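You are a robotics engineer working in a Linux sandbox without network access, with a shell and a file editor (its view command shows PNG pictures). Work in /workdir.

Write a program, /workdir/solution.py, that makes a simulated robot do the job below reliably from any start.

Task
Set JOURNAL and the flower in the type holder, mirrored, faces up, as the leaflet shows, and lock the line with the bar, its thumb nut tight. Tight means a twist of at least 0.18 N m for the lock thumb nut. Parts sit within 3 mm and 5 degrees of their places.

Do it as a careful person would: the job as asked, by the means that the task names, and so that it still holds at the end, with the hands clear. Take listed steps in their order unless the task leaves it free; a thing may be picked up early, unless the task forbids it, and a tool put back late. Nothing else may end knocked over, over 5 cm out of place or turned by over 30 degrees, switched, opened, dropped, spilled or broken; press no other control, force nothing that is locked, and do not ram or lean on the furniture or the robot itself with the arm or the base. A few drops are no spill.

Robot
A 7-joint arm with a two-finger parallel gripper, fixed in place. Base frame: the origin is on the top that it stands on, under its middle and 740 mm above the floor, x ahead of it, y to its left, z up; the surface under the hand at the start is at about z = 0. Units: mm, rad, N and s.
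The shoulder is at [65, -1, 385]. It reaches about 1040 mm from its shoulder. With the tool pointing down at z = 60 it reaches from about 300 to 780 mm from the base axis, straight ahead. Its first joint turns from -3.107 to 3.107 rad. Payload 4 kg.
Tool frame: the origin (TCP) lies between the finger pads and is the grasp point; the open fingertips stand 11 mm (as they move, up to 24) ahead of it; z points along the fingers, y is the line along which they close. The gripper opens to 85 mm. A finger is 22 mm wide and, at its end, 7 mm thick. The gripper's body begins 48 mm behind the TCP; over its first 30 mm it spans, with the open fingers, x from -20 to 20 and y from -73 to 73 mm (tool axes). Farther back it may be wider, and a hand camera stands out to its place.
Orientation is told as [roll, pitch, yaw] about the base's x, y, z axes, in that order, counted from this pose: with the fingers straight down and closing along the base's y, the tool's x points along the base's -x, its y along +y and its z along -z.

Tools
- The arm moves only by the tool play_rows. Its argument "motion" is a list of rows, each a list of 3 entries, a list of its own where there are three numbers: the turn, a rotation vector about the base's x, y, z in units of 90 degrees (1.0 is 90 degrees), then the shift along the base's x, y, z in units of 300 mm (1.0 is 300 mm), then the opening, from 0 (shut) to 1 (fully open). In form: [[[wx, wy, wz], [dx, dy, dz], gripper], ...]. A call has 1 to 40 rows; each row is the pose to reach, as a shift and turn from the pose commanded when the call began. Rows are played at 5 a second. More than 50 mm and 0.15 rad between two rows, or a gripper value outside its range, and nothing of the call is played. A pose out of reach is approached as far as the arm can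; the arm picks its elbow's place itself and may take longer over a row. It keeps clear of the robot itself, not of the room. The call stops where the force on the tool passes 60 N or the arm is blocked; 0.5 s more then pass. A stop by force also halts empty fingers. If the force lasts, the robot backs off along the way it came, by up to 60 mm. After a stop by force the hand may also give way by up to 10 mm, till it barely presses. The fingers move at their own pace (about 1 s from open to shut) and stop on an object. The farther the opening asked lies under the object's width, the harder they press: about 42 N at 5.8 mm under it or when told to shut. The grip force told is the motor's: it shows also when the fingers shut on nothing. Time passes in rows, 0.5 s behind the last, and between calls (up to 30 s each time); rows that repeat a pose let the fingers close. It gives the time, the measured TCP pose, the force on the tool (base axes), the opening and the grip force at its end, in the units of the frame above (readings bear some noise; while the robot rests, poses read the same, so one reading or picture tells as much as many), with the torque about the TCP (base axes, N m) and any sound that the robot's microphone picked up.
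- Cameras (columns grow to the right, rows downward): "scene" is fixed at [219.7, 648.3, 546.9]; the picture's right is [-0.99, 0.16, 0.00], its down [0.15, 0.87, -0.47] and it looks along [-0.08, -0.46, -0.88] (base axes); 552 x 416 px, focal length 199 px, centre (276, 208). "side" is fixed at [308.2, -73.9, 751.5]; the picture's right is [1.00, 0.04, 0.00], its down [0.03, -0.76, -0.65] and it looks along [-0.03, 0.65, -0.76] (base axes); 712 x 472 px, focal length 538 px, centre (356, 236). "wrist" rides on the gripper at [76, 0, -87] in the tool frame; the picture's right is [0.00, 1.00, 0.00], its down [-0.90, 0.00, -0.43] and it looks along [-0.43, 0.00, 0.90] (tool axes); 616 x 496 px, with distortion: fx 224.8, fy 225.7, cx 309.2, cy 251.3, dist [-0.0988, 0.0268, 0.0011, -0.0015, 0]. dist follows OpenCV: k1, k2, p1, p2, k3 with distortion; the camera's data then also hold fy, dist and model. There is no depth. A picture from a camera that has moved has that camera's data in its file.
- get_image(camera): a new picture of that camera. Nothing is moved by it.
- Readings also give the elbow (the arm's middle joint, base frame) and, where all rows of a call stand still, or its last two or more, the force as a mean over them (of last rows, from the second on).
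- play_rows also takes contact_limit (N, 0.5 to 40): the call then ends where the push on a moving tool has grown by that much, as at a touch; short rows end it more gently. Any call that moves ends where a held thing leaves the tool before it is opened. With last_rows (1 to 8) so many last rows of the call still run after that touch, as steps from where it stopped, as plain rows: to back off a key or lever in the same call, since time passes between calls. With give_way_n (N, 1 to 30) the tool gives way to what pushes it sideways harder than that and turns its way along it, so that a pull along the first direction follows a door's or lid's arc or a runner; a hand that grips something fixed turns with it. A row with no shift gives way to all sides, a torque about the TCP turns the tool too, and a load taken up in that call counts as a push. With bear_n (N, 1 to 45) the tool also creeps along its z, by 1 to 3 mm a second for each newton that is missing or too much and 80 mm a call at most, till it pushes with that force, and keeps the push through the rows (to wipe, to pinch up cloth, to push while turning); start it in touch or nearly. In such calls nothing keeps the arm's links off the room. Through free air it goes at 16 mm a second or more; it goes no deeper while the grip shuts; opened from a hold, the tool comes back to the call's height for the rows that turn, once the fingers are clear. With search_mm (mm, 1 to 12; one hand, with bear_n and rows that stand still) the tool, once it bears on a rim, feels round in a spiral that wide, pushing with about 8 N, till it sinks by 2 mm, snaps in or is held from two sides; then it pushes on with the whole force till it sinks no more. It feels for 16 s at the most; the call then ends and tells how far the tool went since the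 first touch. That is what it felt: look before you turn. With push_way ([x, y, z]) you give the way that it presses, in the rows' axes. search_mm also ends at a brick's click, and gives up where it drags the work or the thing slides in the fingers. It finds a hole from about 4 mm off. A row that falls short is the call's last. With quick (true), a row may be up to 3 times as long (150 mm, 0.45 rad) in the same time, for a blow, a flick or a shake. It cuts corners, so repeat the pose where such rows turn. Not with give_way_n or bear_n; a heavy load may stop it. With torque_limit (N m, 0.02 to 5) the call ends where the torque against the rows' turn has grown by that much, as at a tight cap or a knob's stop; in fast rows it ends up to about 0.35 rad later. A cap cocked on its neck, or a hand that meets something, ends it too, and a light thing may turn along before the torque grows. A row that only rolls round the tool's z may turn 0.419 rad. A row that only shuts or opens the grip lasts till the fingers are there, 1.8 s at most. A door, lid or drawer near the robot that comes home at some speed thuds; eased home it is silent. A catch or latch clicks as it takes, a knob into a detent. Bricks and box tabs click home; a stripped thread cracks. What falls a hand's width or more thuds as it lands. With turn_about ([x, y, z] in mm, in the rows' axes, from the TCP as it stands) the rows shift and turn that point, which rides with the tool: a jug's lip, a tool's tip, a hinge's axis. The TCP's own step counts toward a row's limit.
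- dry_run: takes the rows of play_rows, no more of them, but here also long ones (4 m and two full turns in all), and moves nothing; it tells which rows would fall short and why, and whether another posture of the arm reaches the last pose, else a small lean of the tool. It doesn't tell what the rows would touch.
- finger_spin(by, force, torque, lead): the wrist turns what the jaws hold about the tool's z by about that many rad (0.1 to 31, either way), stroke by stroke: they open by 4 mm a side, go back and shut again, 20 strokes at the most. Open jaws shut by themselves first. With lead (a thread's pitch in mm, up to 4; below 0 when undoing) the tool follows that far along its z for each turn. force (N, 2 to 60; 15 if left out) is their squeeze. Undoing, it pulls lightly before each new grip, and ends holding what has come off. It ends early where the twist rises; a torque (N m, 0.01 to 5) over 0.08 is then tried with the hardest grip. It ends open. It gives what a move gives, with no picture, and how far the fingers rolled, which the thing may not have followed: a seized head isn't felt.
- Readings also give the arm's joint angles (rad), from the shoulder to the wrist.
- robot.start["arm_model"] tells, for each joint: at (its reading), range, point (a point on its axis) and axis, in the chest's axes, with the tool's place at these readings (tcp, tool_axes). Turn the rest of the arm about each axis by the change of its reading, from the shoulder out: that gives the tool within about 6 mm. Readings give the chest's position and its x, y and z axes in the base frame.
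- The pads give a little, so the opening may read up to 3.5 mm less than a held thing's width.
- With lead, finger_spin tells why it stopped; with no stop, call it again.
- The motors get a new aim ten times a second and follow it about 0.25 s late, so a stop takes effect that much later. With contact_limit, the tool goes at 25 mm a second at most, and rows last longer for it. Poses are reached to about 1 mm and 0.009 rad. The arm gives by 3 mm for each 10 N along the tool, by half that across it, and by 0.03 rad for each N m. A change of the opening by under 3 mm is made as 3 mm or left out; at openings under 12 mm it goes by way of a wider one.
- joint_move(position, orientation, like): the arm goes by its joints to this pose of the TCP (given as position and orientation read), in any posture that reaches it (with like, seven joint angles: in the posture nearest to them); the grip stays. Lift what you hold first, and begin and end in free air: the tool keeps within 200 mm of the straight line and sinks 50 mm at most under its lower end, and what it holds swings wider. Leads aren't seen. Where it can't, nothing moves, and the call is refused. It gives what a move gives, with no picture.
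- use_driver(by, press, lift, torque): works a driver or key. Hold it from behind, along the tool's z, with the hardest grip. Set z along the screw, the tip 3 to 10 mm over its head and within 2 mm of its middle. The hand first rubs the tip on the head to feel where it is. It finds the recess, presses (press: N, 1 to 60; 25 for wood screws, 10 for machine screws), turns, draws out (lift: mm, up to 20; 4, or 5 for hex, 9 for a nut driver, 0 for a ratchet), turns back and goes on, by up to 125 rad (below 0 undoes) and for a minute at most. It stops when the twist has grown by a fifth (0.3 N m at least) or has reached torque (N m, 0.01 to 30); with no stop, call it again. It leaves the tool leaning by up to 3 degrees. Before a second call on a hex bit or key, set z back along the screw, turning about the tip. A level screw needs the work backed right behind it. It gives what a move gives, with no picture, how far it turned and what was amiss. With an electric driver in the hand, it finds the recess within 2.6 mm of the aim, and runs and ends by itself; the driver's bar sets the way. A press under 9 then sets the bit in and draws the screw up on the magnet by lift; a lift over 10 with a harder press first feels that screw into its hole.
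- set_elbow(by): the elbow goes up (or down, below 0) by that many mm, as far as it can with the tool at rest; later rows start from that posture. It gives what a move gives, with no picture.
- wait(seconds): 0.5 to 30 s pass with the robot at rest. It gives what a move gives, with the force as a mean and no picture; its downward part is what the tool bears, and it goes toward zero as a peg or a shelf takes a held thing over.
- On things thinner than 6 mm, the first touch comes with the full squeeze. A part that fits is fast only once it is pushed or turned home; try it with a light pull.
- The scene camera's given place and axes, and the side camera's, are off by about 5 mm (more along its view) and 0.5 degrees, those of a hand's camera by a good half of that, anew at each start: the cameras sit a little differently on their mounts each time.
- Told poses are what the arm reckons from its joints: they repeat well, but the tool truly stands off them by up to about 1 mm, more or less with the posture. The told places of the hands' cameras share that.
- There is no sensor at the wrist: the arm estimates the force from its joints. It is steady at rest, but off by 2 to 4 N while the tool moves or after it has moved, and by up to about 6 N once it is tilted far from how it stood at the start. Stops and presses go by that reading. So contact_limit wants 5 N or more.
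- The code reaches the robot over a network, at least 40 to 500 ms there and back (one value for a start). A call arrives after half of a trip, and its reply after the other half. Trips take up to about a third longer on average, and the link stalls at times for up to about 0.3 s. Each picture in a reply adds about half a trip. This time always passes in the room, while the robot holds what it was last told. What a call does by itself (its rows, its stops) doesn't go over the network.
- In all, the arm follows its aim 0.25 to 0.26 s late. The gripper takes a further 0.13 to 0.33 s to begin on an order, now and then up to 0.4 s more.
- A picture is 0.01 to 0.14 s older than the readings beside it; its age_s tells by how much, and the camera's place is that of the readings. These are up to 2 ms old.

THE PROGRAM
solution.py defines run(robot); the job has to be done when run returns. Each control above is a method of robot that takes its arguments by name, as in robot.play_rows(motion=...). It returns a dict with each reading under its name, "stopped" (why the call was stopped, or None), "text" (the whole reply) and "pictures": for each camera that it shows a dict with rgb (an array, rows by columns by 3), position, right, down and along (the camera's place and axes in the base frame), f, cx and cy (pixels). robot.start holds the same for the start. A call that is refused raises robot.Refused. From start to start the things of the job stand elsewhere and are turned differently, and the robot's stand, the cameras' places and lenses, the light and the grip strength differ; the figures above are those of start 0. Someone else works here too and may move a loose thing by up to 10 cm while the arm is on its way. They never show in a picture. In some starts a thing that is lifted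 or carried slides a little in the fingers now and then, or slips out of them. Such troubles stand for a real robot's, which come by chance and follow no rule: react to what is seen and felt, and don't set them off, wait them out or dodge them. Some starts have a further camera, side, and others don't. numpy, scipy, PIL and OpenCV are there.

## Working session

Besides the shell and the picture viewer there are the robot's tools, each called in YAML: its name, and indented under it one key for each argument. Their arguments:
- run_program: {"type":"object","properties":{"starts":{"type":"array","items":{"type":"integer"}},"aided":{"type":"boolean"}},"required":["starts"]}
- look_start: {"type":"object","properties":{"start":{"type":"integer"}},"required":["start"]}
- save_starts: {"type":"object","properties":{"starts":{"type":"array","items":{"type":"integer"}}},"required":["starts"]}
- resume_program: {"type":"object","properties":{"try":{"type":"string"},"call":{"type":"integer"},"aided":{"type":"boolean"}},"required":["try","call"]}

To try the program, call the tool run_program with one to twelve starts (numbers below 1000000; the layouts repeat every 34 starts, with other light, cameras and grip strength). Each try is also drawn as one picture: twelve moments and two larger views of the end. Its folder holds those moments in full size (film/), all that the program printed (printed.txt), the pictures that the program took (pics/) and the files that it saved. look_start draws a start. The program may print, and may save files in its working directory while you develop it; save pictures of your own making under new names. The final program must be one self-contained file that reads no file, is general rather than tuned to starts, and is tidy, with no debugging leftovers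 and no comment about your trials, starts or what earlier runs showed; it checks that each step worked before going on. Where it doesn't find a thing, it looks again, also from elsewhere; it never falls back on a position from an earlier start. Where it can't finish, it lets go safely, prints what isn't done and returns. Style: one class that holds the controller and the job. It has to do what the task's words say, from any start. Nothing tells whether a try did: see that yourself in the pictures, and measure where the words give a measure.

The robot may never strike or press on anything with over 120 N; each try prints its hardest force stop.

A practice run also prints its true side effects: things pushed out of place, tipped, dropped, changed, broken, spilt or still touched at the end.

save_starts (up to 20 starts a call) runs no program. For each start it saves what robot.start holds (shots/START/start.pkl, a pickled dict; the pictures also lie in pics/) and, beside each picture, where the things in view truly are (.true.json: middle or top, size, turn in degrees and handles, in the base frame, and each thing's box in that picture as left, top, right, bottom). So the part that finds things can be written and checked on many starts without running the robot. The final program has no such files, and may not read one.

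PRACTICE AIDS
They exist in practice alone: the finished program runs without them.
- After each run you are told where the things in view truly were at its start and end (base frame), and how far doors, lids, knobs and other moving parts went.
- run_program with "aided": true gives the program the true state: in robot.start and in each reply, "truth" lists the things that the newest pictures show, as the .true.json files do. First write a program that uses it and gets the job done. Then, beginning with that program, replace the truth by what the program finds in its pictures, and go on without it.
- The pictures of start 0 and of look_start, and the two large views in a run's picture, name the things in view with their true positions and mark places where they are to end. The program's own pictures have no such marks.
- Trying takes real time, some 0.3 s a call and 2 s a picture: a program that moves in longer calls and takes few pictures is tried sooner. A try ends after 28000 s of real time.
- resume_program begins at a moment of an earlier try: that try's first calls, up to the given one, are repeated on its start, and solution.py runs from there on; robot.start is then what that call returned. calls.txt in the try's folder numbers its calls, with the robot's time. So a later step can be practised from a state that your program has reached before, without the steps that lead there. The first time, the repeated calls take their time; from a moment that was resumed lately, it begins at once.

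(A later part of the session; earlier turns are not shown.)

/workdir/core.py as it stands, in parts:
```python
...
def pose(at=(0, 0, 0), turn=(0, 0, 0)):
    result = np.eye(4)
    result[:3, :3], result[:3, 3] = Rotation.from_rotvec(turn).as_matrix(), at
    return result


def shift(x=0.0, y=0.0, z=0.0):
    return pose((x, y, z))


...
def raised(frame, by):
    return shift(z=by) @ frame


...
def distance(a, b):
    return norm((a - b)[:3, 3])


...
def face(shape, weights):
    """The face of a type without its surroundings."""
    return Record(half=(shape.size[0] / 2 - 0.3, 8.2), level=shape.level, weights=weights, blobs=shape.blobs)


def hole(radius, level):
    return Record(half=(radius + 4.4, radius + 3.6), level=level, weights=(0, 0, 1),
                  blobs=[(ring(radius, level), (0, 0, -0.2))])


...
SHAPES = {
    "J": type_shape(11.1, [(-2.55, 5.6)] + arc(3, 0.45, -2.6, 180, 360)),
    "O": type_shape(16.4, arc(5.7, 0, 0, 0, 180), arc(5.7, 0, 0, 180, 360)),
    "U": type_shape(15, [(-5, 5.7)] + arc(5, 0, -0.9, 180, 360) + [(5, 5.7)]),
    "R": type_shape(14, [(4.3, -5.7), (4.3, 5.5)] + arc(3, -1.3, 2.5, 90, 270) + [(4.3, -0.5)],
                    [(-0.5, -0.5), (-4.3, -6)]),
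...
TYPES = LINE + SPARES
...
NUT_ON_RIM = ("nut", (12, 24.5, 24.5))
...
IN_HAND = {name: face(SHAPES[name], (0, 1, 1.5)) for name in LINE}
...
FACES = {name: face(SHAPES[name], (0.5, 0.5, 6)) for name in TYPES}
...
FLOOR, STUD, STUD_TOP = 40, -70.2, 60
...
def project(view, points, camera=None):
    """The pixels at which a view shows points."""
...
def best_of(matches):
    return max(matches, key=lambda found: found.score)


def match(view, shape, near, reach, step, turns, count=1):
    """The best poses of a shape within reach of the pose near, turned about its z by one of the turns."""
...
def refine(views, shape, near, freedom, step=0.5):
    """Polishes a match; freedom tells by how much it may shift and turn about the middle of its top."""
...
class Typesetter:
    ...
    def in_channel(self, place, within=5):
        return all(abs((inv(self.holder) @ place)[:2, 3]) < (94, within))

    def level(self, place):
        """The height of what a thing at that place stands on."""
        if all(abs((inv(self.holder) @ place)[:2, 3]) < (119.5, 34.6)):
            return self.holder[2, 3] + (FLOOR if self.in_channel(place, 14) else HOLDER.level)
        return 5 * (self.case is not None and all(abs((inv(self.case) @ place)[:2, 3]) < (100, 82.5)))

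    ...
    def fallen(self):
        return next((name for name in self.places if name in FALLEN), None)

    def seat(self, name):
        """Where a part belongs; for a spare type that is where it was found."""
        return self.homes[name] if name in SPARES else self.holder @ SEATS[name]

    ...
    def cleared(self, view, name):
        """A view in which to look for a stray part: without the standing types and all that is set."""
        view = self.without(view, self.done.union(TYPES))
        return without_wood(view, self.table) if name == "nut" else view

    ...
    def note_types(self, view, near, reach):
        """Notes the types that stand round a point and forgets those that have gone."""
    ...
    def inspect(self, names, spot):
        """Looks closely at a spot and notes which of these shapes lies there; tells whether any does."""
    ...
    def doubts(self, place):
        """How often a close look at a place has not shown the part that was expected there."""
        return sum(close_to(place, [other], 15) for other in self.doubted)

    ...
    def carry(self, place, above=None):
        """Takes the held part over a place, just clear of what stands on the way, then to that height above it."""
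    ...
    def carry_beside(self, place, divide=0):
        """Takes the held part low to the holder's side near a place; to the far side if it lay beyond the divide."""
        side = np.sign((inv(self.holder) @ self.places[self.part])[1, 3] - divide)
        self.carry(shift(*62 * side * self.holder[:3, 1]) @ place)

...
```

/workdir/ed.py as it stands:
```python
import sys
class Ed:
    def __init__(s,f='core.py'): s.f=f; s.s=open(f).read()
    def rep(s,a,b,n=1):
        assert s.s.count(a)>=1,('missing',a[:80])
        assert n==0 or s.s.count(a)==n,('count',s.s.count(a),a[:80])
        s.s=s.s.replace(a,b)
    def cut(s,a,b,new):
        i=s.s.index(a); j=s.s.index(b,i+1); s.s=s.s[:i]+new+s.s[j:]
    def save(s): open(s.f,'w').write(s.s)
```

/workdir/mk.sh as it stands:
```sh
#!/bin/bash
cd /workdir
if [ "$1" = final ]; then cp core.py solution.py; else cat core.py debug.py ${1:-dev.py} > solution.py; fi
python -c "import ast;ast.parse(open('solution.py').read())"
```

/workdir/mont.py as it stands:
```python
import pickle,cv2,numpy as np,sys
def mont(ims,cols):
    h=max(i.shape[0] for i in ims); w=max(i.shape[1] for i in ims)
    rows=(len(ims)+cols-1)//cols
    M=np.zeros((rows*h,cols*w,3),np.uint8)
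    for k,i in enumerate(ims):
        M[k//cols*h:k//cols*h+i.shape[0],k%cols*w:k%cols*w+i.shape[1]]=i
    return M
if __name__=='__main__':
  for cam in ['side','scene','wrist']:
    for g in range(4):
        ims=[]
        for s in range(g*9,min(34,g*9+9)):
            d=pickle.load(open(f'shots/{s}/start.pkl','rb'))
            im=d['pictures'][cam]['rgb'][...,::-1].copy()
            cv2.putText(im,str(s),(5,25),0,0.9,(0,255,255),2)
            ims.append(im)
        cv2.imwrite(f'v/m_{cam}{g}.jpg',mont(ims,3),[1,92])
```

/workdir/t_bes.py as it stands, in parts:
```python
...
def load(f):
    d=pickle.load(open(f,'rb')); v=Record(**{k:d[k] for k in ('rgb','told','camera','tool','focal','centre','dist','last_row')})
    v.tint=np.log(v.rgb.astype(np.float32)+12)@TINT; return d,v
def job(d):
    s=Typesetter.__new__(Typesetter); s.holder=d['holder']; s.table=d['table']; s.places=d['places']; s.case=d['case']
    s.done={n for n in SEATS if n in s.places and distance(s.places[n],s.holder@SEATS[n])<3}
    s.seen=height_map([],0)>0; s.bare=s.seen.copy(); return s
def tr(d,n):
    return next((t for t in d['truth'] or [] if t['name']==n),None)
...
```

```bash
cd /workdir && python summ.py 050 | cut -c1-250; awk '/FAKE/{f=1} f' runs/050_start151/log.txt | grep -v " pic \|end_views" | head -48 | cut -c1-250
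```

```text
050_start142 bar:p[-20.1]d4 nut:iiSpg[0.1]p!iSp!iiSpg[-0.2]iSpg[-0.5]iSp[-11.0]g[-0.0]Rpg[-0.8]pg[-2.1]iSp[-4.5]ttttttttttttttTTd13 | END [] cpu 22 
050_start143 bar:iSp[-19.5] nut:p!iSp!iSp[-5.0]ttttttttttttttTTd1 | END [] cpu 11 
050_start144 bar:p[-19.7] nut:p!iSp!iSpg[-2.0]iSp!iSp[-10.7]g[0.2]RRRRiSp[-10.7]g[0.4]Rpg[0.1]pg[-2.3]iSp[-5.3]ttttttttttttttTTd6 | END [] cpu 19 
050_start145 bar:p[-19.8] nut:p!iiiiii | END ['nut'] cpu 23 
050_start146 bar:iSp[-19.9] nut:p!iiSp!iiiiiii | END ['nut'] cpu 31 
050_start147 bar:p!iSp[-19.6] nut:p!iiiiiiiid5 | END ['nut'] cpu 26 
050_start150 bar:pgpgp[-19.7]d7 nut:p!iSpg[-1.1]iSp!iSp[-5.0]ttttttttttttttTtT | END [] cpu 13 
050_start151 bar:p[-20.0] nut:p!iiS?iiiiiS?iiiS?iiiiS?iiiiS?iiiiS?iiiiiiS? | END ['nut'] cpu 117 CRASH
FAKE drop nut (-70.0 28.2 74.1|106.1 t6.2)
37 69s  carry<onto_stud [325.1, 281.8, 100.7] e[ 0.3 -0.4  0.2] F [1.3, 1.1, -1.0] o 38.4 0.1 j -0.2 0.5 0.2 j7 0.6 el [291. 147. 705.] 
38 70s  carry<onto_stud [324.7, 280.3, 115.7] e[ 0.3 -0.3  0.3] F [3.8, 0.2, -1.0] o 38.4 0.2 j -0.3 0.5 0.3 j7 0.6 el [285. 133. 715.] 
40 73s  travel [301.2, 257.4, 179.6] e[ 0.  -0.4 -0.4] F [2.7, 1.2, -0.4] o 38.4 0.0 j -0.1 0.1 0.5 j7 -0.1 el [202. 129. 759.] 
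   SUSPECTS
43 75s  travel [368.0, 235.2, 179.8] e[ 0.5  0.1 -0.2] F [0.6, 0.3, -0.8] o 38.4 0.1 j -0.0 0.0 0.6 j7 -0.0 el [235. 118. 749.] 
   SUSPECTS (-52.6 220.0 0.0|0.3 t0.0) 0.68
46 78s  travel [304.7, 411.5, 104.9] e[-0.5  0.2 -0.1] F [2.9, -0.6, -1.2] o 38.4 0.0 j -0.1 0.1 0.6 j7 -0.1 el [233. 251. 675.] 
   INSPECT False [0.38, 0.37, 0.28, 0.28] None None
49 81s  travel [270.5, 160.9, 179.7] e[-0.  -0.  -0.3] F [2.7, 1.5, -1.3] o 38.4 0.0 j -0.0 0.0 0.4 j7 -0.0 el [180.  80. 780.] 
   SUSPECTS (-68.4 25.8 28.0|0.3 t0.0) 0.68
52 84s  travel [274.3, 227.6, 133.0] e[-0.6  0.3  0. ] F [2.1, -1.0, -0.9] o 38.4 0.2 j -0.0 0.1 0.3 j7 -0.1 el [220. 152. 743.] 
   INSPECT False [0.64, 0.64, 0.63, 0.62] None None
55 87s  travel [238.0, 122.8, 183.6] e[-0.2 -0.1  0.4] F [0.4, 1.4, 1.4] o 38.4 0.1 j -0.0 0.0 0.5 j7 -0.0 el [184.  73. 780.] 
   SUSPECTS
58 90s  travel [491.4, 116.4, 180.0] e[ 0.7 -0.   0. ] F [0.9, 0.7, -0.3] o 38.4 0.0 j 0.1 -0.1 0.7 j7 0.1 el [292.  72. 728.] 
   SUSPECTS
61 93s  travel [300.5, 257.7, 180.3] e[-0.7 -0.1  0.3] F [2.2, -0.4, 0.2] o 38.4 0.1 j -0.0 0.1 0.5 j7 -0.1 el [199. 131. 760.] 
   SUSPECTS (-68.5 27.6 28.0|0.3 t0.0) 0.61
64 96s  travel [132.6, 296.2, 179.7] e[-0.1 -0.4 -0.3] F [1.7, 0.2, 0.9] o 38.4 0.1 j -0.2 0.2 0.5 j7 -0.2 el [128. 155. 770.] 
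   SUSPECTS (-71.8 27.2 28.0|0.3 t0.0) 0.64
67 99s  travel [193.3, 149.6, 183.5] e[-0.1 -0.   0.1] F [0.5, 1.7, 1.1] o 38.4 0.0 j -0.1 0.0 0.6 j7 -0.1 el [168. 100. 779.] 
   SUSPECTS
70 102s  travel [343.3, 90.2, 180.1] e[ 0.2 -0.4  0.1] F [-0.1, 2.6, -1.0] o 38.4 0.0 j 0.1 -0.1 0.5 j7 0.1 el [213.  56. 773.] 
   SUSPECTS (-65.6 25.1 28.0|0.3 t0.0) 0.85 (-64.0 16.7 28.0|0.3 t0.0) 0.73
   SEARCH nut (-77.6 48.5 0.0|0.3 t0.0) missing ['J', 'O', 'U', 'R', 'N', 'A', 'L', 'D', 'E', 'T', 'flower'] None
   PLAN nut (0.0 0.0 26.6|90.0 t0.0) fits
73 106s  travel [317.8, 280.5, 101.3] e[-0.2  0.2 -0.3] F [1.0, 0.8, -0.6] o 41.7 0.0 j -0.2 0.3 0.4 j7 0.5 el [271. 176. 703.] 
   SIGHT nut False [0.15] (-77.6 48.5 0.0|0.3 t0.0) TRUE (-69.5 28.3 28.0|173.3 t0.0) tilt 0
76 109s  travel [295.7, 278.7, 180.0] e[0.3 0.1 0. ] F [0.8, 1.0, 0.1] o 41.7 0.1 j -0.0 0.0 0.6 j7 -0.0 el [195. 145. 756.] 
   SUSPECTS (-69.2 27.4 28.0|0.3 t0.0) 0.61
79 111s  travel [367.7, 235.0, 180.2] e[ 0.2 -0.1  0.2] F [2.2, 0.4, -1.9] o 41.7 0.1 j 0.1 -0.1 0.6 j7 0.0 el [225. 130. 750.] 
   SUSPECTS (-52.9 218.5 0.0|0.3 t0.0) 0.67
82 114s  travel [270.6, 160.8, 180.4] e[ 0.1 -0.1  0.4] F [0.7, 0.4, -1.0] o 41.7 0.0 j 0.1 -0.0 0.4 j7 0.0 el [174.  87. 780.] 
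   SUSPECTS (-68.2 25.9 28.0|0.3 t0.0) 0.69
85 116s  travel [238.2, 123.1, 183.6] e[0.  0.2 0.4] F [1.3, 0.5, -1.5] o 41.7 0.1 j 0.1 -0.0 0.5 j7 0.0 el [177.  83. 780.] 
   SUSPECTS
88 120s  travel [491.1, 116.3, 179.7] e[ 0.4 -0.1 -0.3] F [0.0, -0.6, 0.2] o 41.7 0.1 j 0.2 -0.1 0.7 j7 0.1 el [289.  84. 728.] 
   SUSPECTS
91 123s  travel [295.1, 278.3, 179.7] e[-0.3 -0.3 -0.3] F [3.5, 0.7, 0.2] o 41.7 0.1 j 0.0 -0.0 0.6 j7 0.0 el [191. 149. 756.] 
   SUSPECTS (-69.2 24.8 28.0|0.3 t0.0) 0.61
94 126s  travel [479.4, 285.8, 179.9] e[ 0.4  0.2 -0.1] F [1.5, -0.3, -0.4] o 41.7 0.1 j 0.1 -0.1 0.8 j7 0.1 el [286. 160. 702.] 
   SUSPECTS (-57.5 218.1 0.0|0.3 t0.0) 0.71
97 130s  travel [119.7, 271.0, 180.4] e[-0.7 -0.1  0.4] F [2.6, -0.4, 0.1] o 41.7 0.0 j -0.1 0.1 0.4 j7 -0.1 el [111. 143. 777.] 
   SUSPECTS (-71.9 25.6 28.0|0.3 t0.0) 0.64
100 133s  travel [223.9, 141.4, 183.3] e[-0.2 -0.3 -0.1] F [0.4, 0.9, 0.3] o 41.7 0.0 j 0.1 -0.1 0.6 j7 0.1 el [175. 103. 776.] 
   SUSPECTS
103 136s  travel [380.8, 128.0, 180.2] e[0.3 0.2 0.2] F [-0.2, 0.7, -1.1] o 41.7 0.0 j 0.2 -0.1 0.5 j7 0.1 el [228.  84. 761.] 
```

```bash
cd /workdir && cat > t_hole.py <<'E'
from t_bes import *
from multiprocessing import Pool
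FN=hole(3.1,12)
def one(f):
    try: d,v=load(f)
    except Exception: return []
    if not d.get('truth') or d['holder'] is None or d.get('table') is None or d.get('who') not in('inspect','sight'): return []
    s=job(d)
    if 'bar' not in s.done: return []
    t=tr(d,'lock thumb nut'); vv=s.cleared(v,'nut')
    spot=d['tool']@(shift(76,0,105) if d['who']=='inspect' else shift(25,0,101))
    spot=shift(*spot[:2,3],s.level(spot))
    g=match(vv,SHAPES['nut'],spot,30 if d['who']=='inspect' else 14,1,[0])[0]
    w=refine([vv],SHAPES['nut'],g.pose,(4,4,0,0,0,0),.8)
    h=refine([vv],FN,w.pose,(3,3,0,0,0,0))
    ok=bool(t) and norm(w.pose[:2,3]-t['centre'][:2])<10
    return [(f[5:],d['who'],'none' if not ok else 'flat' if t['tilt']<15 or t['tilt']>165 else 'tilt',w.score,h.score,*([norm(x.pose[:2,3]-t['centre'][:2]) for x in (w,h)] if ok else (0,0)),spot[2,3])]
if __name__=='__main__':
    fs=[f for r in sys.argv[1:] for f in sorted(glob.glob(f'runs/{r}*/v*.pkl'))]
    cv2.setNumThreads(1)
    R=sum(Pool(2).map(one,fs,20),[])
    for k in('flat','tilt','none'):
        A=np.array([r[3:] for r in R if r[2]==k]); print(k,len(A)); print(np.percentile(A,[0,5,50,95,100],axis=0))
    for r in R:
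        if r[2]=='flat' and (r[3]<.75 or r[4]<.75) or r[2]!='flat' and r[4]>.7: print(r[:3],np.array(r[3:]))
E
time python t_hole.py 043 048 049 050
```

```text
flat 156
[[ 0.56  0.6   0.11  0.03  0.  ]
 [ 0.59  0.75  0.31  0.25  0.  ]
 [ 0.92  0.96  0.87  0.8   0.  ]
 [ 0.96  0.98  1.9   1.47 27.98]
 [ 0.97  0.99  2.5   2.64 27.99]]
tilt 10
[[ 0.54 -0.32  0.37  0.37  0.  ]
 [ 0.55 -0.3   0.46  0.4   0.  ]
 [ 0.61  0.02  1.59  2.41  0.  ]
 [ 0.83  0.97  4.8   6.76  0.  ]
 [ 0.85  0.98  5.33  6.87  0.  ]]
none 71
[[ 0.07 -0.32  0.    0.    0.  ]
 [ 0.11 -0.21  0.    0.    0.  ]
 [ 0.32  0.07  0.    0.    0.  ]
 [ 0.51  0.3   0.    0.   40.  ]
 [ 0.55  0.35  0.    0.   40.05]]
('043_start148/v070.pkl', 'sight', 'flat') [0.89 0.73 0.5  0.47 0.  ]
('049_start166/v013.pkl', 'sight', 'flat') [0.8  0.6  1.03 0.99 0.  ]
('049_start173/v019.pkl', 'sight', 'flat') [0.8  0.74 0.41 0.84 0.  ]
('049_start176/v023.pkl', 'sight', 'flat') [0.79 0.74 0.71 0.45 0.  ]
('050_start146/v017.pkl', 'inspect', 'tilt') [0.81 0.96 2.58 2.79 0.  ]
('050_start146/v018.pkl', 'sight', 'tilt') [0.85 0.98 1.54 2.04 0.  ]
('050_start151/v014.pkl', 'inspect', 'flat') [ 0.59  0.8   2.27  1.02 27.98]
('050_start151/v034.pkl', 'inspect', 'flat') [ 0.61  0.8   1.95  0.81 27.98]
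('050_start151/v047.pkl', 'inspect', 'flat') [ 0.59  0.64  1.61  0.56 27.98]
('050_start151/v066.pkl', 'inspect', 'flat') [ 0.59  0.68  1.21  1.03 27.98]
('050_start151/v077.pkl', 'inspect', 'flat') [ 0.57  0.8   2.44  0.79 27.98]
('050_start151/v092.pkl', 'inspect', 'flat') [ 0.62  0.9   1.91  0.8  27.98]
('050_start151/v104.pkl', 'inspect', 'flat') [ 0.58  0.73  1.94  0.82 27.98]
('050_start151/v120.pkl', 'inspect', 'flat') [ 0.6   0.92  1.89  0.68 27.98]
('050_start151/v133.pkl', 'inspect', 'flat') [ 0.56  0.98  1.83  0.81 27.98]
('050_start151/v148.pkl', 'inspect', 'flat') [ 0.59  0.98  1.39  0.71 27.98]
('050_start151/v158.pkl', 'inspect', 'flat') [ 0.59  0.87  1.81  0.75 27.98]
('050_start151/v176.pkl', 'inspect', 'flat') [ 0.6   0.87  1.85  0.91 27.98]
('050_start151/v189.pkl', 'inspect', 'flat') [ 0.57  0.74  2.34  0.49 27.98]
real	0m13.607s
user	0m18.281s
sys	0m4.224s
```

```bash
cd /workdir && python - <<'E'
from ed import Ed
e=Ed()
e.rep('''# How parts look between the fingers, and in the channel, where their outlines are lost.''','''# How parts look between the fingers, and on the holder, where their outlines are lost.''')
e.rep('''FACES = {name: face(SHAPES[name], (0.5, 0.5, 6)) for name in TYPES}
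''','''FACES = {name: face(SHAPES[name], (0.5, 0.5, 6)) for name in TYPES}
FACES.update(nut=IN_HAND["nut"])
''')
e.rep('''def spot_holder(view):''','''def or_by_face(views, name, found):
    """The match of a part, or else that of its letter or hole alone, which its surroundings do not disturb."""
    if name not in FACES:
        return found
    top = refine(views, FACES[name], found.pose, (1, 1, 0, 0, 0, 0.1))
    top.score -= 0.1 * (name in TYPES)
    return best_of([found, top])


def spot_holder(view):''')
e.rep('''            options.append((refine(plain, SHAPES[name], near, (4, 4, 6 * (len(views) > 1), 0, 0, 0.3), 0.8), name))
''','''            found = refine(plain, SHAPES[name], near, (4, 4, 6 * (len(views) > 1), 0, 0, 0.3), 0.8)
            options.append((or_by_face(views, name, found), name))
''')
e.rep('''        if name in TYPES:
            found.score = max(found.score, refine([view], FACES[name], found.pose, (1, 1, 0, 0, 0, 0.1)).score - 0.1)
''','''        found = or_by_face([view], name, found)
''')
e.rep('''                if clear and name not in self.places:
''','''                if clear and found.spot[2, 3] <= 5 and name not in self.places:
''')
e.save()
E
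cat > t_ins.py <<'E'
from t_bes import *
# replay of inspect on saved views
import core
for run in sys.argv[1:]:
  for dd in sorted(glob.glob(f'runs/{run}*')):
    fs=sorted(glob.glob(dd+'/v*.pkl')); D=[load(f) for f in fs]; n=0
    for k,(d,v) in enumerate(D):
        if d['who']!='inspect': continue
        s=job(d)
        if 'bar' not in s.done or n>5: continue
        n+=1
        ends=[]
        for dd2,v2 in D[k+1:k+3]:
            if dd2['who']=='end_views': ends.append(v2)
            else: break
        s.view_from=lambda *a:v; s.end_views=lambda p:ends; s.laid=np.eye(4); s.places.pop('nut',None)
        spot=d['tool']@shift(76,0,105); spot=shift(*spot[:2,3],s.level(spot))
        r=s.inspect(['nut',NUT_ON_RIM],spot); t=tr(d,'lock thumb nut'); nm='nut' if 'nut' in s.places else s.fallen()
        near=bool(t) and norm(spot[:2,3]-t['centre'][:2])<30
        bad=r!=near or r and (nm=='nut')!=(t['tilt']<45 or t['tilt']>135) or r and (norm(s.places[nm][:2,3]-t['centre'][:2])>2.5 or nm=='nut' and abs(s.places[nm][2,3]-t['foot_top_z'][0])>3)
        if bad or '151' in dd: print(fs[k][5:],len(ends),r,nm,r and s.places[nm][:3,3],near and (t['centre'],t['tilt'],t['foot_top_z']))
E
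time python t_ins.py 050 049
```

```text
050_start144/v019.pkl 2 True ('nut', (12, 24.5, 24.5)) [347.61  12.17   0.  ] ([348.0, 15.0, 13.0], 90, [-2.0, 27.0])
050_start146/v017.pkl 0 True nut [416.87 470.21   0.  ] ([417.0, 473.0, 10.0], 29, [-4.0, 23.0])
050_start151/v012.pkl 0 False None False False
050_start151/v014.pkl 0 True nut [326.89 284.55  27.98] ([326.0, 285.0, 34.0], 0, [28.0, 40.0])
050_start151/v034.pkl 2 True nut [326.51 284.67  27.98] ([326.0, 285.0, 34.0], 0, [28.0, 40.0])
050_start151/v040.pkl 0 False None False False
050_start151/v047.pkl 2 True nut [326.6  284.78  27.98] ([326.0, 285.0, 34.0], 0, [28.0, 40.0])
050_start151/v050.pkl 0 False None False False
real	0m59.639s
user	1m40.658s
sys	0m1.092s
```

```bash
cd /workdir && cp core.py core_v11.py; ./mk.sh
```

```text
(no output)
```

run_program:
  starts: [151,148]
  aided: true

```text
start 151: the program ran to its end; ended at 281 s after 208 calls; force stops 0; side effects: none; picture: runs/051_start151/film.png
truly, at the start (base frame, mm): letter j type middle [614.0, 226.0, 17.0], turned 33.0 degrees; letter o type middle [601.0, 161.0, 17.0], turned 33.0 degrees; letter u type middle [588.0, 96.0, 17.0], turned 33.0 degrees; letter r type middle [639.0, 186.0, 17.0], turned 33.0 degrees; letter n type middle [562.0, 136.0, 17.0], turned 33.0 degrees; letter a type middle [497.0, 152.0, 17.0], turned 33.0 degrees; letter l type middle [523.0, 112.0, 17.0], turned 33.0 degrees; flower type middle [626.0, 121.0, 17.0], turned 33.0 degrees; lock bar middle [343.0, 350.0, 5.0], turned 77.0 degrees; lock thumb nut middle [469.0, 385.0, 6.0], turned 122.0 degrees; letter e type middle [575.0, 202.0, 17.0], turned 33.0 degrees; letter d type middle [536.0, 177.0, 17.0], turned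 33.0 degrees; type case middle [581.0, 149.0, 6.0], turned 33.0 degrees; letter t type middle [549.0, 71.0, 17.0], turned 33.0 degrees; leaflet middle [472.0, 550.0, 133.0], turned -2.0 degrees
truly, at the end (base frame, mm): letter j type middle [614.0, 226.0, 17.0], turned 33.0 degrees; letter o type middle [601.0, 161.0, 17.0], turned 33.0 degrees; letter u type middle [588.0, 96.0, 17.0], turned 33.0 degrees; letter r type middle [639.0, 186.0, 17.0], turned 33.0 degrees; letter n type middle [562.0, 136.0, 17.0], turned 33.0 degrees; letter a type middle [497.0, 152.0, 17.0], turned 33.0 degrees; letter l type middle [523.0, 112.0, 17.0], turned 33.0 degrees; flower type middle [626.0, 121.0, 17.0], turned 33.0 degrees; lock bar middle [335.0, 256.0, 45.0], turned 0.0 degrees; lock thumb nut middle [325.0, 256.0, 61.0], turned -130.0 degrees; letter d type middle [536.0, 177.0, 17.0], turned 33.0 degrees; letter e type middle [575.0, 202.0, 17.0], turned 33.0 degrees; type case middle [581.0, 149.0, 6.0], turned 33.0 degrees; leaflet middle [472.0, 550.0, 133.0], turned -2.0 degrees; letter t type middle [549.0, 71.0, 17.0], turned 33.0 degrees
Stopped: the nut was not found.
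Not in place: nut.

start 148: the program ran to its end; ended at 259 s after 213 calls; force stops 0; side effects: none; picture: runs/051_start148/film.png
truly, at the start (base frame, mm): letter j type middle [654.0, 123.0, 17.0], turned 5.0 degrees; letter o type middle [612.0, 72.0, 17.0], turned 5.0 degrees; letter u type middle [570.0, 20.0, 17.0], turned 5.0 degrees; letter r type middle [658.0, 75.0, 17.0], turned 5.0 degrees; letter n type middle [566.0, 68.0, 17.0], turned 5.0 degrees; letter a type middle [516.0, 112.0, 17.0], turned 5.0 degrees; letter l type middle [521.0, 64.0, 17.0], turned 5.0 degrees; flower type middle [616.0, 24.0, 17.0], turned 5.0 degrees; lock bar middle [328.0, 81.0, 5.0], turned 56.0 degrees; lock thumb nut middle [291.0, 253.0, 6.0], turned -73.0 degrees; letter t type middle [525.0, 16.0, 17.0], turned 5.0 degrees; letter d type middle [562.0, 116.0, 17.0], turned 5.0 degrees; letter e type middle [608.0, 119.0, 17.0], turned 5.0 degrees; type case middle [589.0, 70.0, 6.0], turned 5.0 degrees
truly, at the end (base frame, mm): letter j type middle [654.0, 123.0, 17.0], turned 5.0 degrees; letter o type middle [612.0, 72.0, 17.0], turned 5.0 degrees; letter u type middle [570.0, 20.0, 17.0], turned 5.0 degrees; letter r type middle [658.0, 75.0, 17.0], turned 5.0 degrees; letter n type middle [566.0, 68.0, 17.0], turned 5.0 degrees; letter a type middle [516.0, 112.0, 17.0], turned 5.0 degrees; letter l type middle [521.0, 64.0, 17.0], turned 5.0 degrees; flower type middle [616.0, 24.0, 17.0], turned 5.0 degrees; lock bar middle [385.0, 206.0, 45.0], turned 0.0 degrees; lock thumb nut middle [375.0, 206.0, 61.0], turned 62.0 degrees; letter d type middle [562.0, 116.0, 17.0], turned 5.0 degrees; letter e type middle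 [608.0, 119.0, 17.0], turned 5.0 degrees; type case middle [589.0, 70.0, 6.0], turned 5.0 degrees; letter t type middle [525.0, 16.0, 17.0], turned 5.0 degrees; leaflet middle [539.0, 493.0, 133.0], turned -10.0 degrees
Stopped: the nut was not found.
Not in place: nut.
```

```bash
cd /workdir; python summ.py 051 | cut -c1-200; grep -n "FAKE" runs/051*/log.txt; python - <<'E'
from t_bes import *
ims=[]
for st in (151,148):
    c=0
    for f in sorted(glob.glob(f'runs/051_start{st}/v*.pkl')):
        d,v=load(f); t=tr(d,'lock thumb nut')
        if t and abs(t['centre'][2]-61)<2:
            u,w=project(v,np.array(t['centre'],float))
            if 50<u<566 and 40<w<290 and c<6:
                c+=1; im=cv2.getRectSubPix(v.rgb[...,::-1].copy(),(90,70),(u,w)); im=cv2.resize(im,None,fx=2.7,fy=2.7,interpolation=cv2.INTER_CUBIC)
                near=d['holder']@shift(STUD,0,55)
                g=match(v,FACES['nut'],near,4,.5,[0])[0]; g=refine([v],FACES['nut'],g.pose,(1,1,0,0,0,0))
                cv2.putText(im,f'{st} {f[-7:-4]} {d["who"][:6]} {g.score:.2f} {distance(g.pose,near):.1f}',(3,14),0,0.5,(0,0,255),1); ims.append(im)
cv2.imwrite('v/a.png',mont(ims,6))
E
```

```text
051_start148 bar:p[-20.0] nut:p!iSpg[12.0]iSpg[-1.5]iSp!iiiiiiiiii | END ['nut'] cpu 34 
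051_start151 bar:xx?iSp[-20.0] nut:p!iSp!iiiiiiiiiii | END ['nut'] cpu 35 
runs/051_start148/log.txt:44:FAKE drop nut (-69.4 16.7 74.1|106.0 t8.3)
runs/051_start148/log.txt:108:FAKE drop nut (-69.1 -0.5 72.1|102.7 t7.1)
runs/051_start151/log.txt:66:FAKE drop nut (-69.9 28.2 74.1|106.1 t6.1)
runs/051_start151/log.txt:90:FAKE drop nut (-69.7 -0.7 72.0|122.1 t4.8)
```

View /workdir/v/a.png

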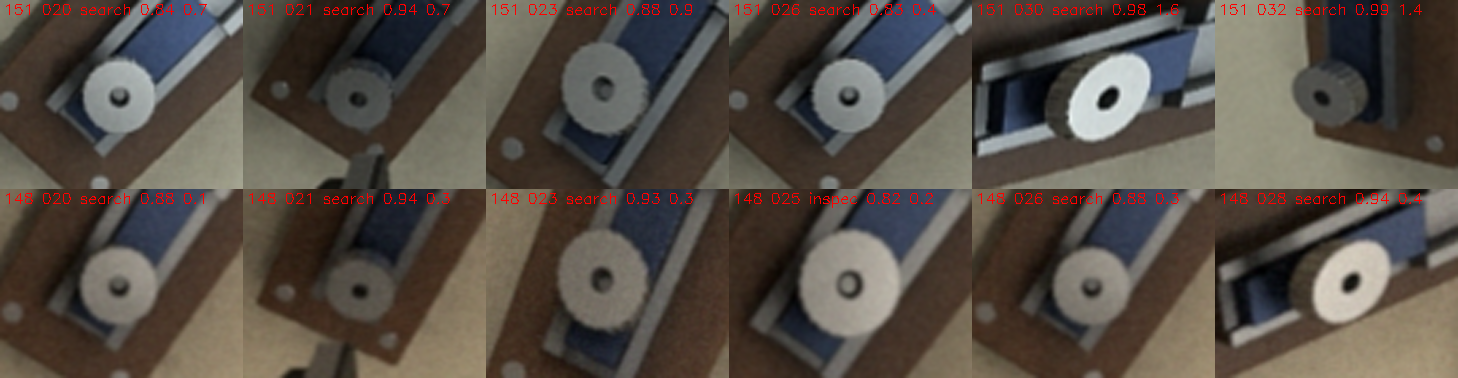

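```bash
cd /workdir && python - <<'E'
from ed import Ed
e=Ed()
e.rep('''    def suspects(self, view, names, near):''','''    def note_nut_on_stud(self, view):
        """Notes the nut if it has dropped onto the stud, where only its hole can be made out."""
        place = raised(self.seat("nut"), 6)
        if match(view, FACES["nut"], place, 2, 0.5, [0])[0].score > 0.75 and self.doubts(place) < 3:
            self.places["nut"] = place

    def suspects(self, view, names, near):''')
e.rep('''                self.note_types(view, near, 150)
            for found''','''                self.note_types(view, near, 150)
            elif kind == "nut":
                self.note_nut_on_stud(view)
            for found''')
e.rep("shape = (FACES if name in TYPES and self.in_channel(near) else SHAPES)[name]","shape = (FACES if name in FACES and self.in_channel(near) else SHAPES)[name]")
e.rep('''        self.carry_beside(place)
        self.carry(place, 8)
''','''        if not self.in_channel(self.places[self.part]):
            self.carry_beside(place)
        self.carry(place, 8)
''')
e.save()
E
(echo "DROPS=['nut','bar']; ONLY=['bar','nut']; CHANCE=1; TIMES=1; NEAR=7; TILT=0.06; SEED=6"; cat dev_drops.py; echo "LIMIT=450") > dev.py; ./mk.sh
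```

```text
(no output)
```

run_program:
  starts: [151,148,149,152,153,154,155,156]
  aided: true

```text
start 151: the program ran to its end; ended at 546 s after 189 calls; force stops 0; side effects: none; picture: runs/052_start151/film.png
truly, at the start (base frame, mm): letter j type middle [614.0, 226.0, 17.0], turned 33.0 degrees; letter o type middle [601.0, 161.0, 17.0], turned 33.0 degrees; letter u type middle [588.0, 96.0, 17.0], turned 33.0 degrees; letter r type middle [639.0, 186.0, 17.0], turned 33.0 degrees; letter n type middle [562.0, 136.0, 17.0], turned 33.0 degrees; letter a type middle [497.0, 152.0, 17.0], turned 33.0 degrees; letter l type middle [523.0, 112.0, 17.0], turned 33.0 degrees; flower type middle [626.0, 121.0, 17.0], turned 33.0 degrees; lock bar middle [343.0, 350.0, 5.0], turned 77.0 degrees; lock thumb nut middle [469.0, 385.0, 6.0], turned 122.0 degrees; letter e type middle [575.0, 202.0, 17.0], turned 33.0 degrees; letter d type middle [536.0, 177.0, 17.0], turned 33.0 degrees; type case middle [581.0, 149.0, 6.0], turned 33.0 degrees; letter t type middle [549.0, 71.0, 17.0], turned 33.0 degrees; leaflet middle [472.0, 550.0, 133.0], turned -2.0 degrees
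truly, at the end (base frame, mm): letter j type middle [614.0, 226.0, 17.0], turned 33.0 degrees; letter o type middle [601.0, 161.0, 17.0], turned 33.0 degrees; letter u type middle [588.0, 96.0, 17.0], turned 33.0 degrees; letter r type middle [639.0, 186.0, 17.0], turned 33.0 degrees; letter n type middle [562.0, 136.0, 17.0], turned 33.0 degrees; letter a type middle [497.0, 152.0, 17.0], turned 33.0 degrees; letter l type middle [523.0, 112.0, 17.0], turned 33.0 degrees; flower type middle [626.0, 121.0, 17.0], turned 33.0 degrees; lock bar middle [335.0, 256.0, 44.0], turned 0.0 degrees; lock thumb nut middle [325.0, 256.0, 55.0], turned -173.0 degrees; letter d type middle [536.0, 177.0, 17.0], turned 33.0 degrees; letter e type middle [575.0, 202.0, 17.0], turned 33.0 degrees; leaflet middle [472.0, 550.0, 133.0], turned -2.0 degrees; type case middle [581.0, 149.0, 6.0], turned 33.0 degrees; letter t type middle [549.0, 71.0, 17.0], turned 33.0 degrees; foil proof board middle [40.0, 486.0, 2.0], turned 6.0 degrees

start 148: the program ran to its end; ended at 508 s after 176 calls; force stops 0; side effects: none; picture: runs/052_start148/film.png
truly, at the start (base frame, mm): letter j type middle [654.0, 123.0, 17.0], turned 5.0 degrees; letter o type middle [612.0, 72.0, 17.0], turned 5.0 degrees; letter u type middle [570.0, 20.0, 17.0], turned 5.0 degrees; letter r type middle [658.0, 75.0, 17.0], turned 5.0 degrees; letter n type middle [566.0, 68.0, 17.0], turned 5.0 degrees; letter a type middle [516.0, 112.0, 17.0], turned 5.0 degrees; letter l type middle [521.0, 64.0, 17.0], turned 5.0 degrees; flower type middle [616.0, 24.0, 17.0], turned 5.0 degrees; lock bar middle [328.0, 81.0, 5.0], turned 56.0 degrees; lock thumb nut middle [291.0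, 253.0, 6.0], turned -73.0 degrees; letter t type middle [525.0, 16.0, 17.0], turned 5.0 degrees; letter d type middle [562.0, 116.0, 17.0], turned 5.0 degrees; letter e type middle [608.0, 119.0, 17.0], turned 5.0 degrees; type case middle [589.0, 70.0, 6.0], turned 5.0 degrees
truly, at the end (base frame, mm): letter j type middle [654.0, 123.0, 17.0], turned 5.0 degrees; letter o type middle [612.0, 72.0, 17.0], turned 5.0 degrees; letter u type middle [570.0, 20.0, 17.0], turned 5.0 degrees; letter r type middle [658.0, 75.0, 17.0], turned 5.0 degrees; letter n type middle [566.0, 68.0, 17.0], turned 5.0 degrees; letter a type middle [516.0, 112.0, 17.0], turned 5.0 degrees; letter l type middle [521.0, 64.0, 17.0], turned 5.0 degrees; flower type middle [616.0, 24.0, 17.0], turned 5.0 degrees; lock bar middle [385.0, 207.0, 44.0], turned 0.0 degrees; lock thumb nut middle [375.0, 206.0, 55.0], turned 47.0 degrees; letter d type middle [562.0, 116.0, 17.0], turned 5.0 degrees; letter t type middle [525.0, 16.0, 17.0], turned 5.0 degrees; letter e type middle [608.0, 119.0, 17.0], turned 5.0 degrees; type case middle [589.0, 70.0, 6.0], turned 5.0 degrees; leaflet middle [539.0, 493.0, 133.0], turned -10.0 degrees; foil proof board middle [90.0, 436.0, 2.0], turned 6.0 degrees

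start 149: the program ran to its end; ended at 352 s after 450 calls; force stops 0; side effects: none; picture: runs/052_start149/film.png
truly, at the start (base frame, mm): letter j type middle [809.0, 135.0, 17.0], turned -36.0 degrees; letter o type middle [744.0, 124.0, 17.0], turned -36.0 degrees; letter u type middle [678.0, 112.0, 17.0], turned -36.0 degrees; letter r type middle [781.0, 96.0, 17.0], turned -36.0 degrees; letter n type middle [707.0, 151.0, 17.0], turned -36.0 degrees; letter a type middle [698.0, 217.0, 17.0], turned -36.0 degrees; letter l type middle [670.0, 178.0, 17.0], turned -36.0 degrees; flower type middle [715.0, 85.0, 17.0], turned -36.0 degrees; lock bar middle [275.0, 313.0, 5.0], turned -46.0 degrees; lock thumb nut middle [239.0, 51.0, 6.0], turned -1.0 degrees; leaflet middle [544.0, 489.0, 133.0], turned -5.0 degrees; foil proof board middle [90.0, 386.0, 2.0], turned 6.0 degrees
truly, at the end (base frame, mm): letter j type middle [809.0, 135.0, 17.0], turned -36.0 degrees; letter o type middle [744.0, 124.0, 17.0], turned -36.0 degrees; letter u type middle [678.0, 112.0, 17.0], turned -36.0 degrees; letter r type middle [781.0, 96.0, 17.0], turned -36.0 degrees; letter n type middle [707.0, 151.0, 17.0], turned -36.0 degrees; letter a type middle [698.0, 217.0, 17.0], turned -36.0 degrees; letter l type middle [670.0, 178.0, 17.0], turned -36.0 degrees; flower type middle [715.0, 85.0, 17.0], turned -36.0 degrees; lock bar middle [389.0, 164.0, 48.0], turned -45.0 degrees; lock thumb nut middle [239.0, 51.0, 6.0], turned -1.0 degrees; letter t type middle [641.0, 140.0, 17.0], turned -36.0 degrees; type case middle [725.0, 137.0, 6.0], turned -36.0 degrees; letter d type middle [735.0, 190.0, 17.0], turned -36.0 degrees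; leaflet middle [544.0, 489.0, 133.0], turned -5.0 degrees; letter e type middle [772.0, 162.0, 17.0], turned -36.0 degrees; foil proof board middle [90.0, 386.0, 2.0], turned 6.0 degrees
CRASH obot.raw.get('truth')
  File "solution.py", line 760, in look
    picture = self.robot.get_image(camera="wrist")["pictures"]["wrist"]
              ~~~~~~~~~~~~~~~~~~~~^^^^^^^^^^^^^^^^
  File "solution.py", line 1475, in g
    assert s.n < LIMIT, 'limit'
           ^^^^^^^^^^^
AssertionError: limit

start 152: the program ran to its end; ended at 684 s after 268 calls; force stops 0; side effects: none; picture: runs/052_start152/film.png
truly, at the start (base frame, mm): letter j type middle [759.0, -101.0, 17.0], turned 24.0 degrees; letter o type middle [737.0, -164.0, 17.0], turned 24.0 degrees; letter u type middle [714.0, -226.0, 17.0], turned 24.0 degrees; letter r type middle [779.0, -145.0, 17.0], turned 24.0 degrees; letter n type middle [694.0, -182.0, 17.0], turned 24.0 degrees; letter a type middle [633.0, -157.0, 17.0], turned 24.0 degrees; letter l type middle [652.0, -201.0, 17.0], turned 24.0 degrees; flower type middle [756.0, -208.0, 17.0], turned 24.0 degrees; lock bar middle [532.0, -135.0, 5.0], turned 48.0 degrees; lock thumb nut middle [260.0, -91.0, 6.0], turned -42.0 degrees; letter t type middle [672.0, -245.0, 17.0], turned 24.0 degrees
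truly, at the end (base frame, mm): letter j type middle [759.0, -101.0, 17.0], turned 24.0 degrees; letter o type middle [737.0, -164.0, 17.0], turned 24.0 degrees; letter u type middle [714.0, -226.0, 17.0], turned 24.0 degrees; letter r type middle [779.0, -145.0, 17.0], turned 24.0 degrees; letter n type middle [694.0, -182.0, 17.0], turned 24.0 degrees; letter a type middle [633.0, -157.0, 17.0], turned 24.0 degrees; letter l type middle [652.0, -201.0, 17.0], turned 24.0 degrees; flower type middle [756.0, -208.0, 17.0], turned 24.0 degrees; lock bar middle [485.0, -44.0, 44.0], turned 0.0 degrees; lock thumb nut middle [475.0, -44.0, 55.0], turned 77.0 degrees; letter d type middle [675.0, -138.0, 17.0], turned 24.0 degrees; letter e type middle [717.0, -120.0, 17.0], turned 24.0 degrees; letter t type middle [672.0, -245.0, 17.0], turned 24.0 degrees; type case middle [716.0, -173.0, 6.0], turned 24.0 degrees; leaflet middle [677.0, 280.0, 133.0], turned 7.0 degrees; foil proof board middle [190.0, 186.0, 2.0], turned 6.0 degrees

start 153: the program ran to its end; ended at 710 s after 253 calls; force stops 0; side effects: none; picture: runs/052_start153/film.png
truly, at the start (base frame, mm): letter j type middle [789.0, 198.0, 17.0], turned 31.0 degrees; letter o type middle [774.0, 134.0, 17.0], turned 31.0 degrees; letter u type middle [759.0, 69.0, 17.0], turned 31.0 degrees; letter r type middle [813.0, 157.0, 17.0], turned 31.0 degrees; letter n type middle [734.0, 110.0, 17.0], turned 31.0 degrees; letter a type middle [670.0, 128.0, 17.0], turned 31.0 degrees; letter l type middle [695.0, 87.0, 17.0], turned 31.0 degrees; flower type middle [798.0, 92.0, 17.0], turned 31.0 degrees; lock bar middle [289.0, 300.0, 5.0], turned -121.0 degrees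; lock thumb nut middle [467.0, 325.0, 6.0], turned -73.0 degrees
truly, at the end (base frame, mm): letter j type middle [789.0, 198.0, 17.0], turned 31.0 degrees; letter o type middle [774.0, 134.0, 17.0], turned 31.0 degrees; letter u type middle [759.0, 69.0, 17.0], turned 31.0 degrees; letter r type middle [813.0, 157.0, 17.0], turned 31.0 degrees; letter n type middle [734.0, 110.0, 17.0], turned 31.0 degrees; letter a type middle [670.0, 128.0, 17.0], turned 31.0 degrees; letter l type middle [695.0, 87.0, 17.0], turned 31.0 degrees; flower type middle [798.0, 92.0, 17.0], turned 31.0 degrees; lock bar middle [435.0, 257.0, 44.0], turned 0.0 degrees; lock thumb nut middle [425.0, 256.0, 55.0], turned -114.0 degrees; leaflet middle [497.0, 553.0, 133.0], turned 7.0 degrees; letter d type middle [710.0, 151.0, 17.0], turned 31.0 degrees; letter e type middle [749.0, 175.0, 17.0], turned 31.0 degrees; letter t type middle [719.0, 45.0, 17.0], turned 31.0 degrees; type case middle [754.0, 122.0, 6.0], turned 31.0 degrees; foil proof board middle [140.0, 486.0, 2.0], turned 6.0 degrees

start 154: the program ran to its end; ended at 735 s after 256 calls; force stops 0; side effects: none; picture: runs/052_start154/film.png
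truly, at the start (base frame, mm): letter j type middle [723.0, 128.0, 17.0], turned -37.0 degrees; letter o type middle [657.0, 117.0, 17.0], turned -37.0 degrees; letter u type middle [592.0, 107.0, 17.0], turned -37.0 degrees; letter r type middle [694.0, 90.0, 17.0], turned -37.0 degrees; letter n type middle [620.0, 145.0, 17.0], turned -37.0 degrees; letter a type middle [613.0, 211.0, 17.0], turned -37.0 degrees; letter l type middle [584.0, 173.0, 17.0], turned -37.0 degrees; flower type middle [628.0, 79.0, 17.0], turned -37.0 degrees; lock bar middle [397.0, 364.0, 5.0], turned 42.0 degrees; lock thumb nut middle [186.0, 332.0, 6.0], turned 84.0 degrees; leaflet middle [411.0, 527.0, 133.0], turned -3.0 degrees; letter t type middle [555.0, 134.0, 17.0], turned -37.0 degrees; letter d type middle [649.0, 183.0, 17.0], turned -37.0 degrees; type case middle [639.0, 131.0, 6.0], turned -37.0 degrees
truly, at the end (base frame, mm): letter j type middle [723.0, 128.0, 17.0], turned -37.0 degrees; letter o type middle [657.0, 117.0, 17.0], turned -37.0 degrees; letter u type middle [592.0, 107.0, 17.0], turned -37.0 degrees; letter r type middle [694.0, 90.0, 17.0], turned -37.0 degrees; letter n type middle [620.0, 145.0, 17.0], turned -37.0 degrees; letter a type middle [613.0, 211.0, 17.0], turned -37.0 degrees; letter l type middle [584.0, 173.0, 17.0], turned -37.0 degrees; flower type middle [628.0, 79.0, 17.0], turned -37.0 degrees; lock bar middle [335.0, 206.0, 44.0], turned 0.0 degrees; lock thumb nut middle [325.0, 206.0, 55.0], turned -53.0 degrees; letter t type middle [555.0, 134.0, 17.0], turned -37.0 degrees; leaflet middle [411.0, 527.0, 133.0], turned -3.0 degrees; letter d type middle [649.0, 183.0, 17.0], turned -37.0 degrees; type case middle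 [639.0, 131.0, 6.0], turned -37.0 degrees; letter e type middle [686.0, 156.0, 17.0], turned -37.0 degrees; foil proof board middle [40.0, 436.0, 2.0], turned 6.0 degrees

start 155: the program ran to its end; ended at 215 s after 184 calls; force stops 0; side effects: none; picture: runs/052_start155/film.png
truly, at the start (base frame, mm): letter j type middle [791.0, 242.0, 17.0], turned 12.0 degrees; letter o type middle [755.0, 186.0, 17.0], turned 12.0 degrees; letter u type middle [720.0, 130.0, 17.0], turned 12.0 degrees; letter r type middle [800.0, 195.0, 17.0], turned 12.0 degrees; letter n type middle [710.0, 177.0, 17.0], turned 12.0 degrees; letter a type middle [655.0, 215.0, 17.0], turned 12.0 degrees; letter l type middle [665.0, 168.0, 17.0], turned 12.0 degrees; flower type middle [765.0, 139.0, 17.0], turned 12.0 degrees; lock bar middle [220.0, 321.0, 5.0], turned 75.0 degrees; lock thumb nut middle [342.0, 74.0, 6.0], turned -50.0 degrees; letter t type middle [675.0, 121.0, 17.0], turned 12.0 degrees; type case middle [733.0, 181.0, 6.0], turned 12.0 degrees; letter d type middle [701.0, 224.0, 17.0], turned 12.0 degrees
truly, at the end (base frame, mm): letter j type middle [791.0, 242.0, 17.0], turned 12.0 degrees; letter o type middle [755.0, 186.0, 17.0], turned 12.0 degrees; letter u type middle [720.0, 130.0, 17.0], turned 12.0 degrees; letter r type middle [800.0, 195.0, 17.0], turned 12.0 degrees; letter n type middle [710.0, 177.0, 17.0], turned 12.0 degrees; letter a type middle [655.0, 215.0, 17.0], turned 12.0 degrees; letter l type middle [665.0, 168.0, 17.0], turned 12.0 degrees; flower type middle [765.0, 139.0, 17.0], turned 12.0 degrees; lock bar middle [385.0, 256.0, 45.0], turned 0.0 degrees; letter d type middle [701.0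, 224.0, 17.0], turned 12.0 degrees; letter t type middle [675.0, 121.0, 17.0], turned 12.0 degrees; letter e type middle [746.0, 233.0, 17.0], turned 12.0 degrees; type case middle [733.0, 181.0, 6.0], turned 12.0 degrees; leaflet middle [536.0, 543.0, 133.0], turned -16.0 degrees
Stopped: the nut was not found.
Not in place: nut.

start 156: the program ran to its end; ended at 502 s after 158 calls; force stops 0; side effects: none; picture: runs/052_start156/film.png
truly, at the start (base frame, mm): letter j type middle [788.0, 283.0, 17.0], turned -19.0 degrees; letter o type middle [729.0, 252.0, 17.0], turned -19.0 degrees; letter u type middle [670.0, 221.0, 17.0], turned -19.0 degrees; letter r type middle [773.0, 237.0, 17.0], turned -19.0 degrees; letter n type middle [686.0, 266.0, 17.0], turned -19.0 degrees; letter a type middle [657.0, 327.0, 17.0], turned -19.0 degrees; letter l type middle [642.0, 281.0, 17.0], turned -19.0 degrees; flower type middle [714.0, 206.0, 17.0], turned -19.0 degrees; lock bar middle [473.0, 329.0, 5.0], turned 59.0 degrees; lock thumb nut middle [391.0, 32.0, 6.0], turned 82.0 degrees; letter t type middle [627.0, 236.0, 17.0], turned -19.0 degrees
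truly, at the end (base frame, mm): letter j type middle [788.0, 283.0, 17.0], turned -19.0 degrees; letter o type middle [729.0, 252.0, 17.0], turned -19.0 degrees; letter u type middle [670.0, 221.0, 17.0], turned -19.0 degrees; letter r type middle [773.0, 237.0, 17.0], turned -19.0 degrees; letter n type middle [686.0, 266.0, 17.0], turned -19.0 degrees; letter a type middle [657.0, 327.0, 17.0], turned -19.0 degrees; letter l type middle [642.0, 281.0, 17.0], turned -19.0 degrees; flower type middle [714.0, 206.0, 17.0], turned -19.0 degrees; lock bar middle [385.0, 206.0, 44.0], turned 0.0 degrees; lock thumb nut middle [375.0, 206.0, 55.0], turned -144.0 degrees; letter t type middle [627.0, 236.0, 17.0], turned -19.0 degrees; leaflet middle [426.0, 508.0, 133.0], turned -3.0 degrees; letter d type middle [701.0, 312.0, 17.0], turned -19.0 degrees; type case middle [707.0, 259.0, 6.0], turned -19.0 degrees; foil proof board middle [90.0, 436.0, 2.0], turned 6.0 degrees; letter e type middle [744.0, 297.0, 17.0], turned -19.0 degrees
```

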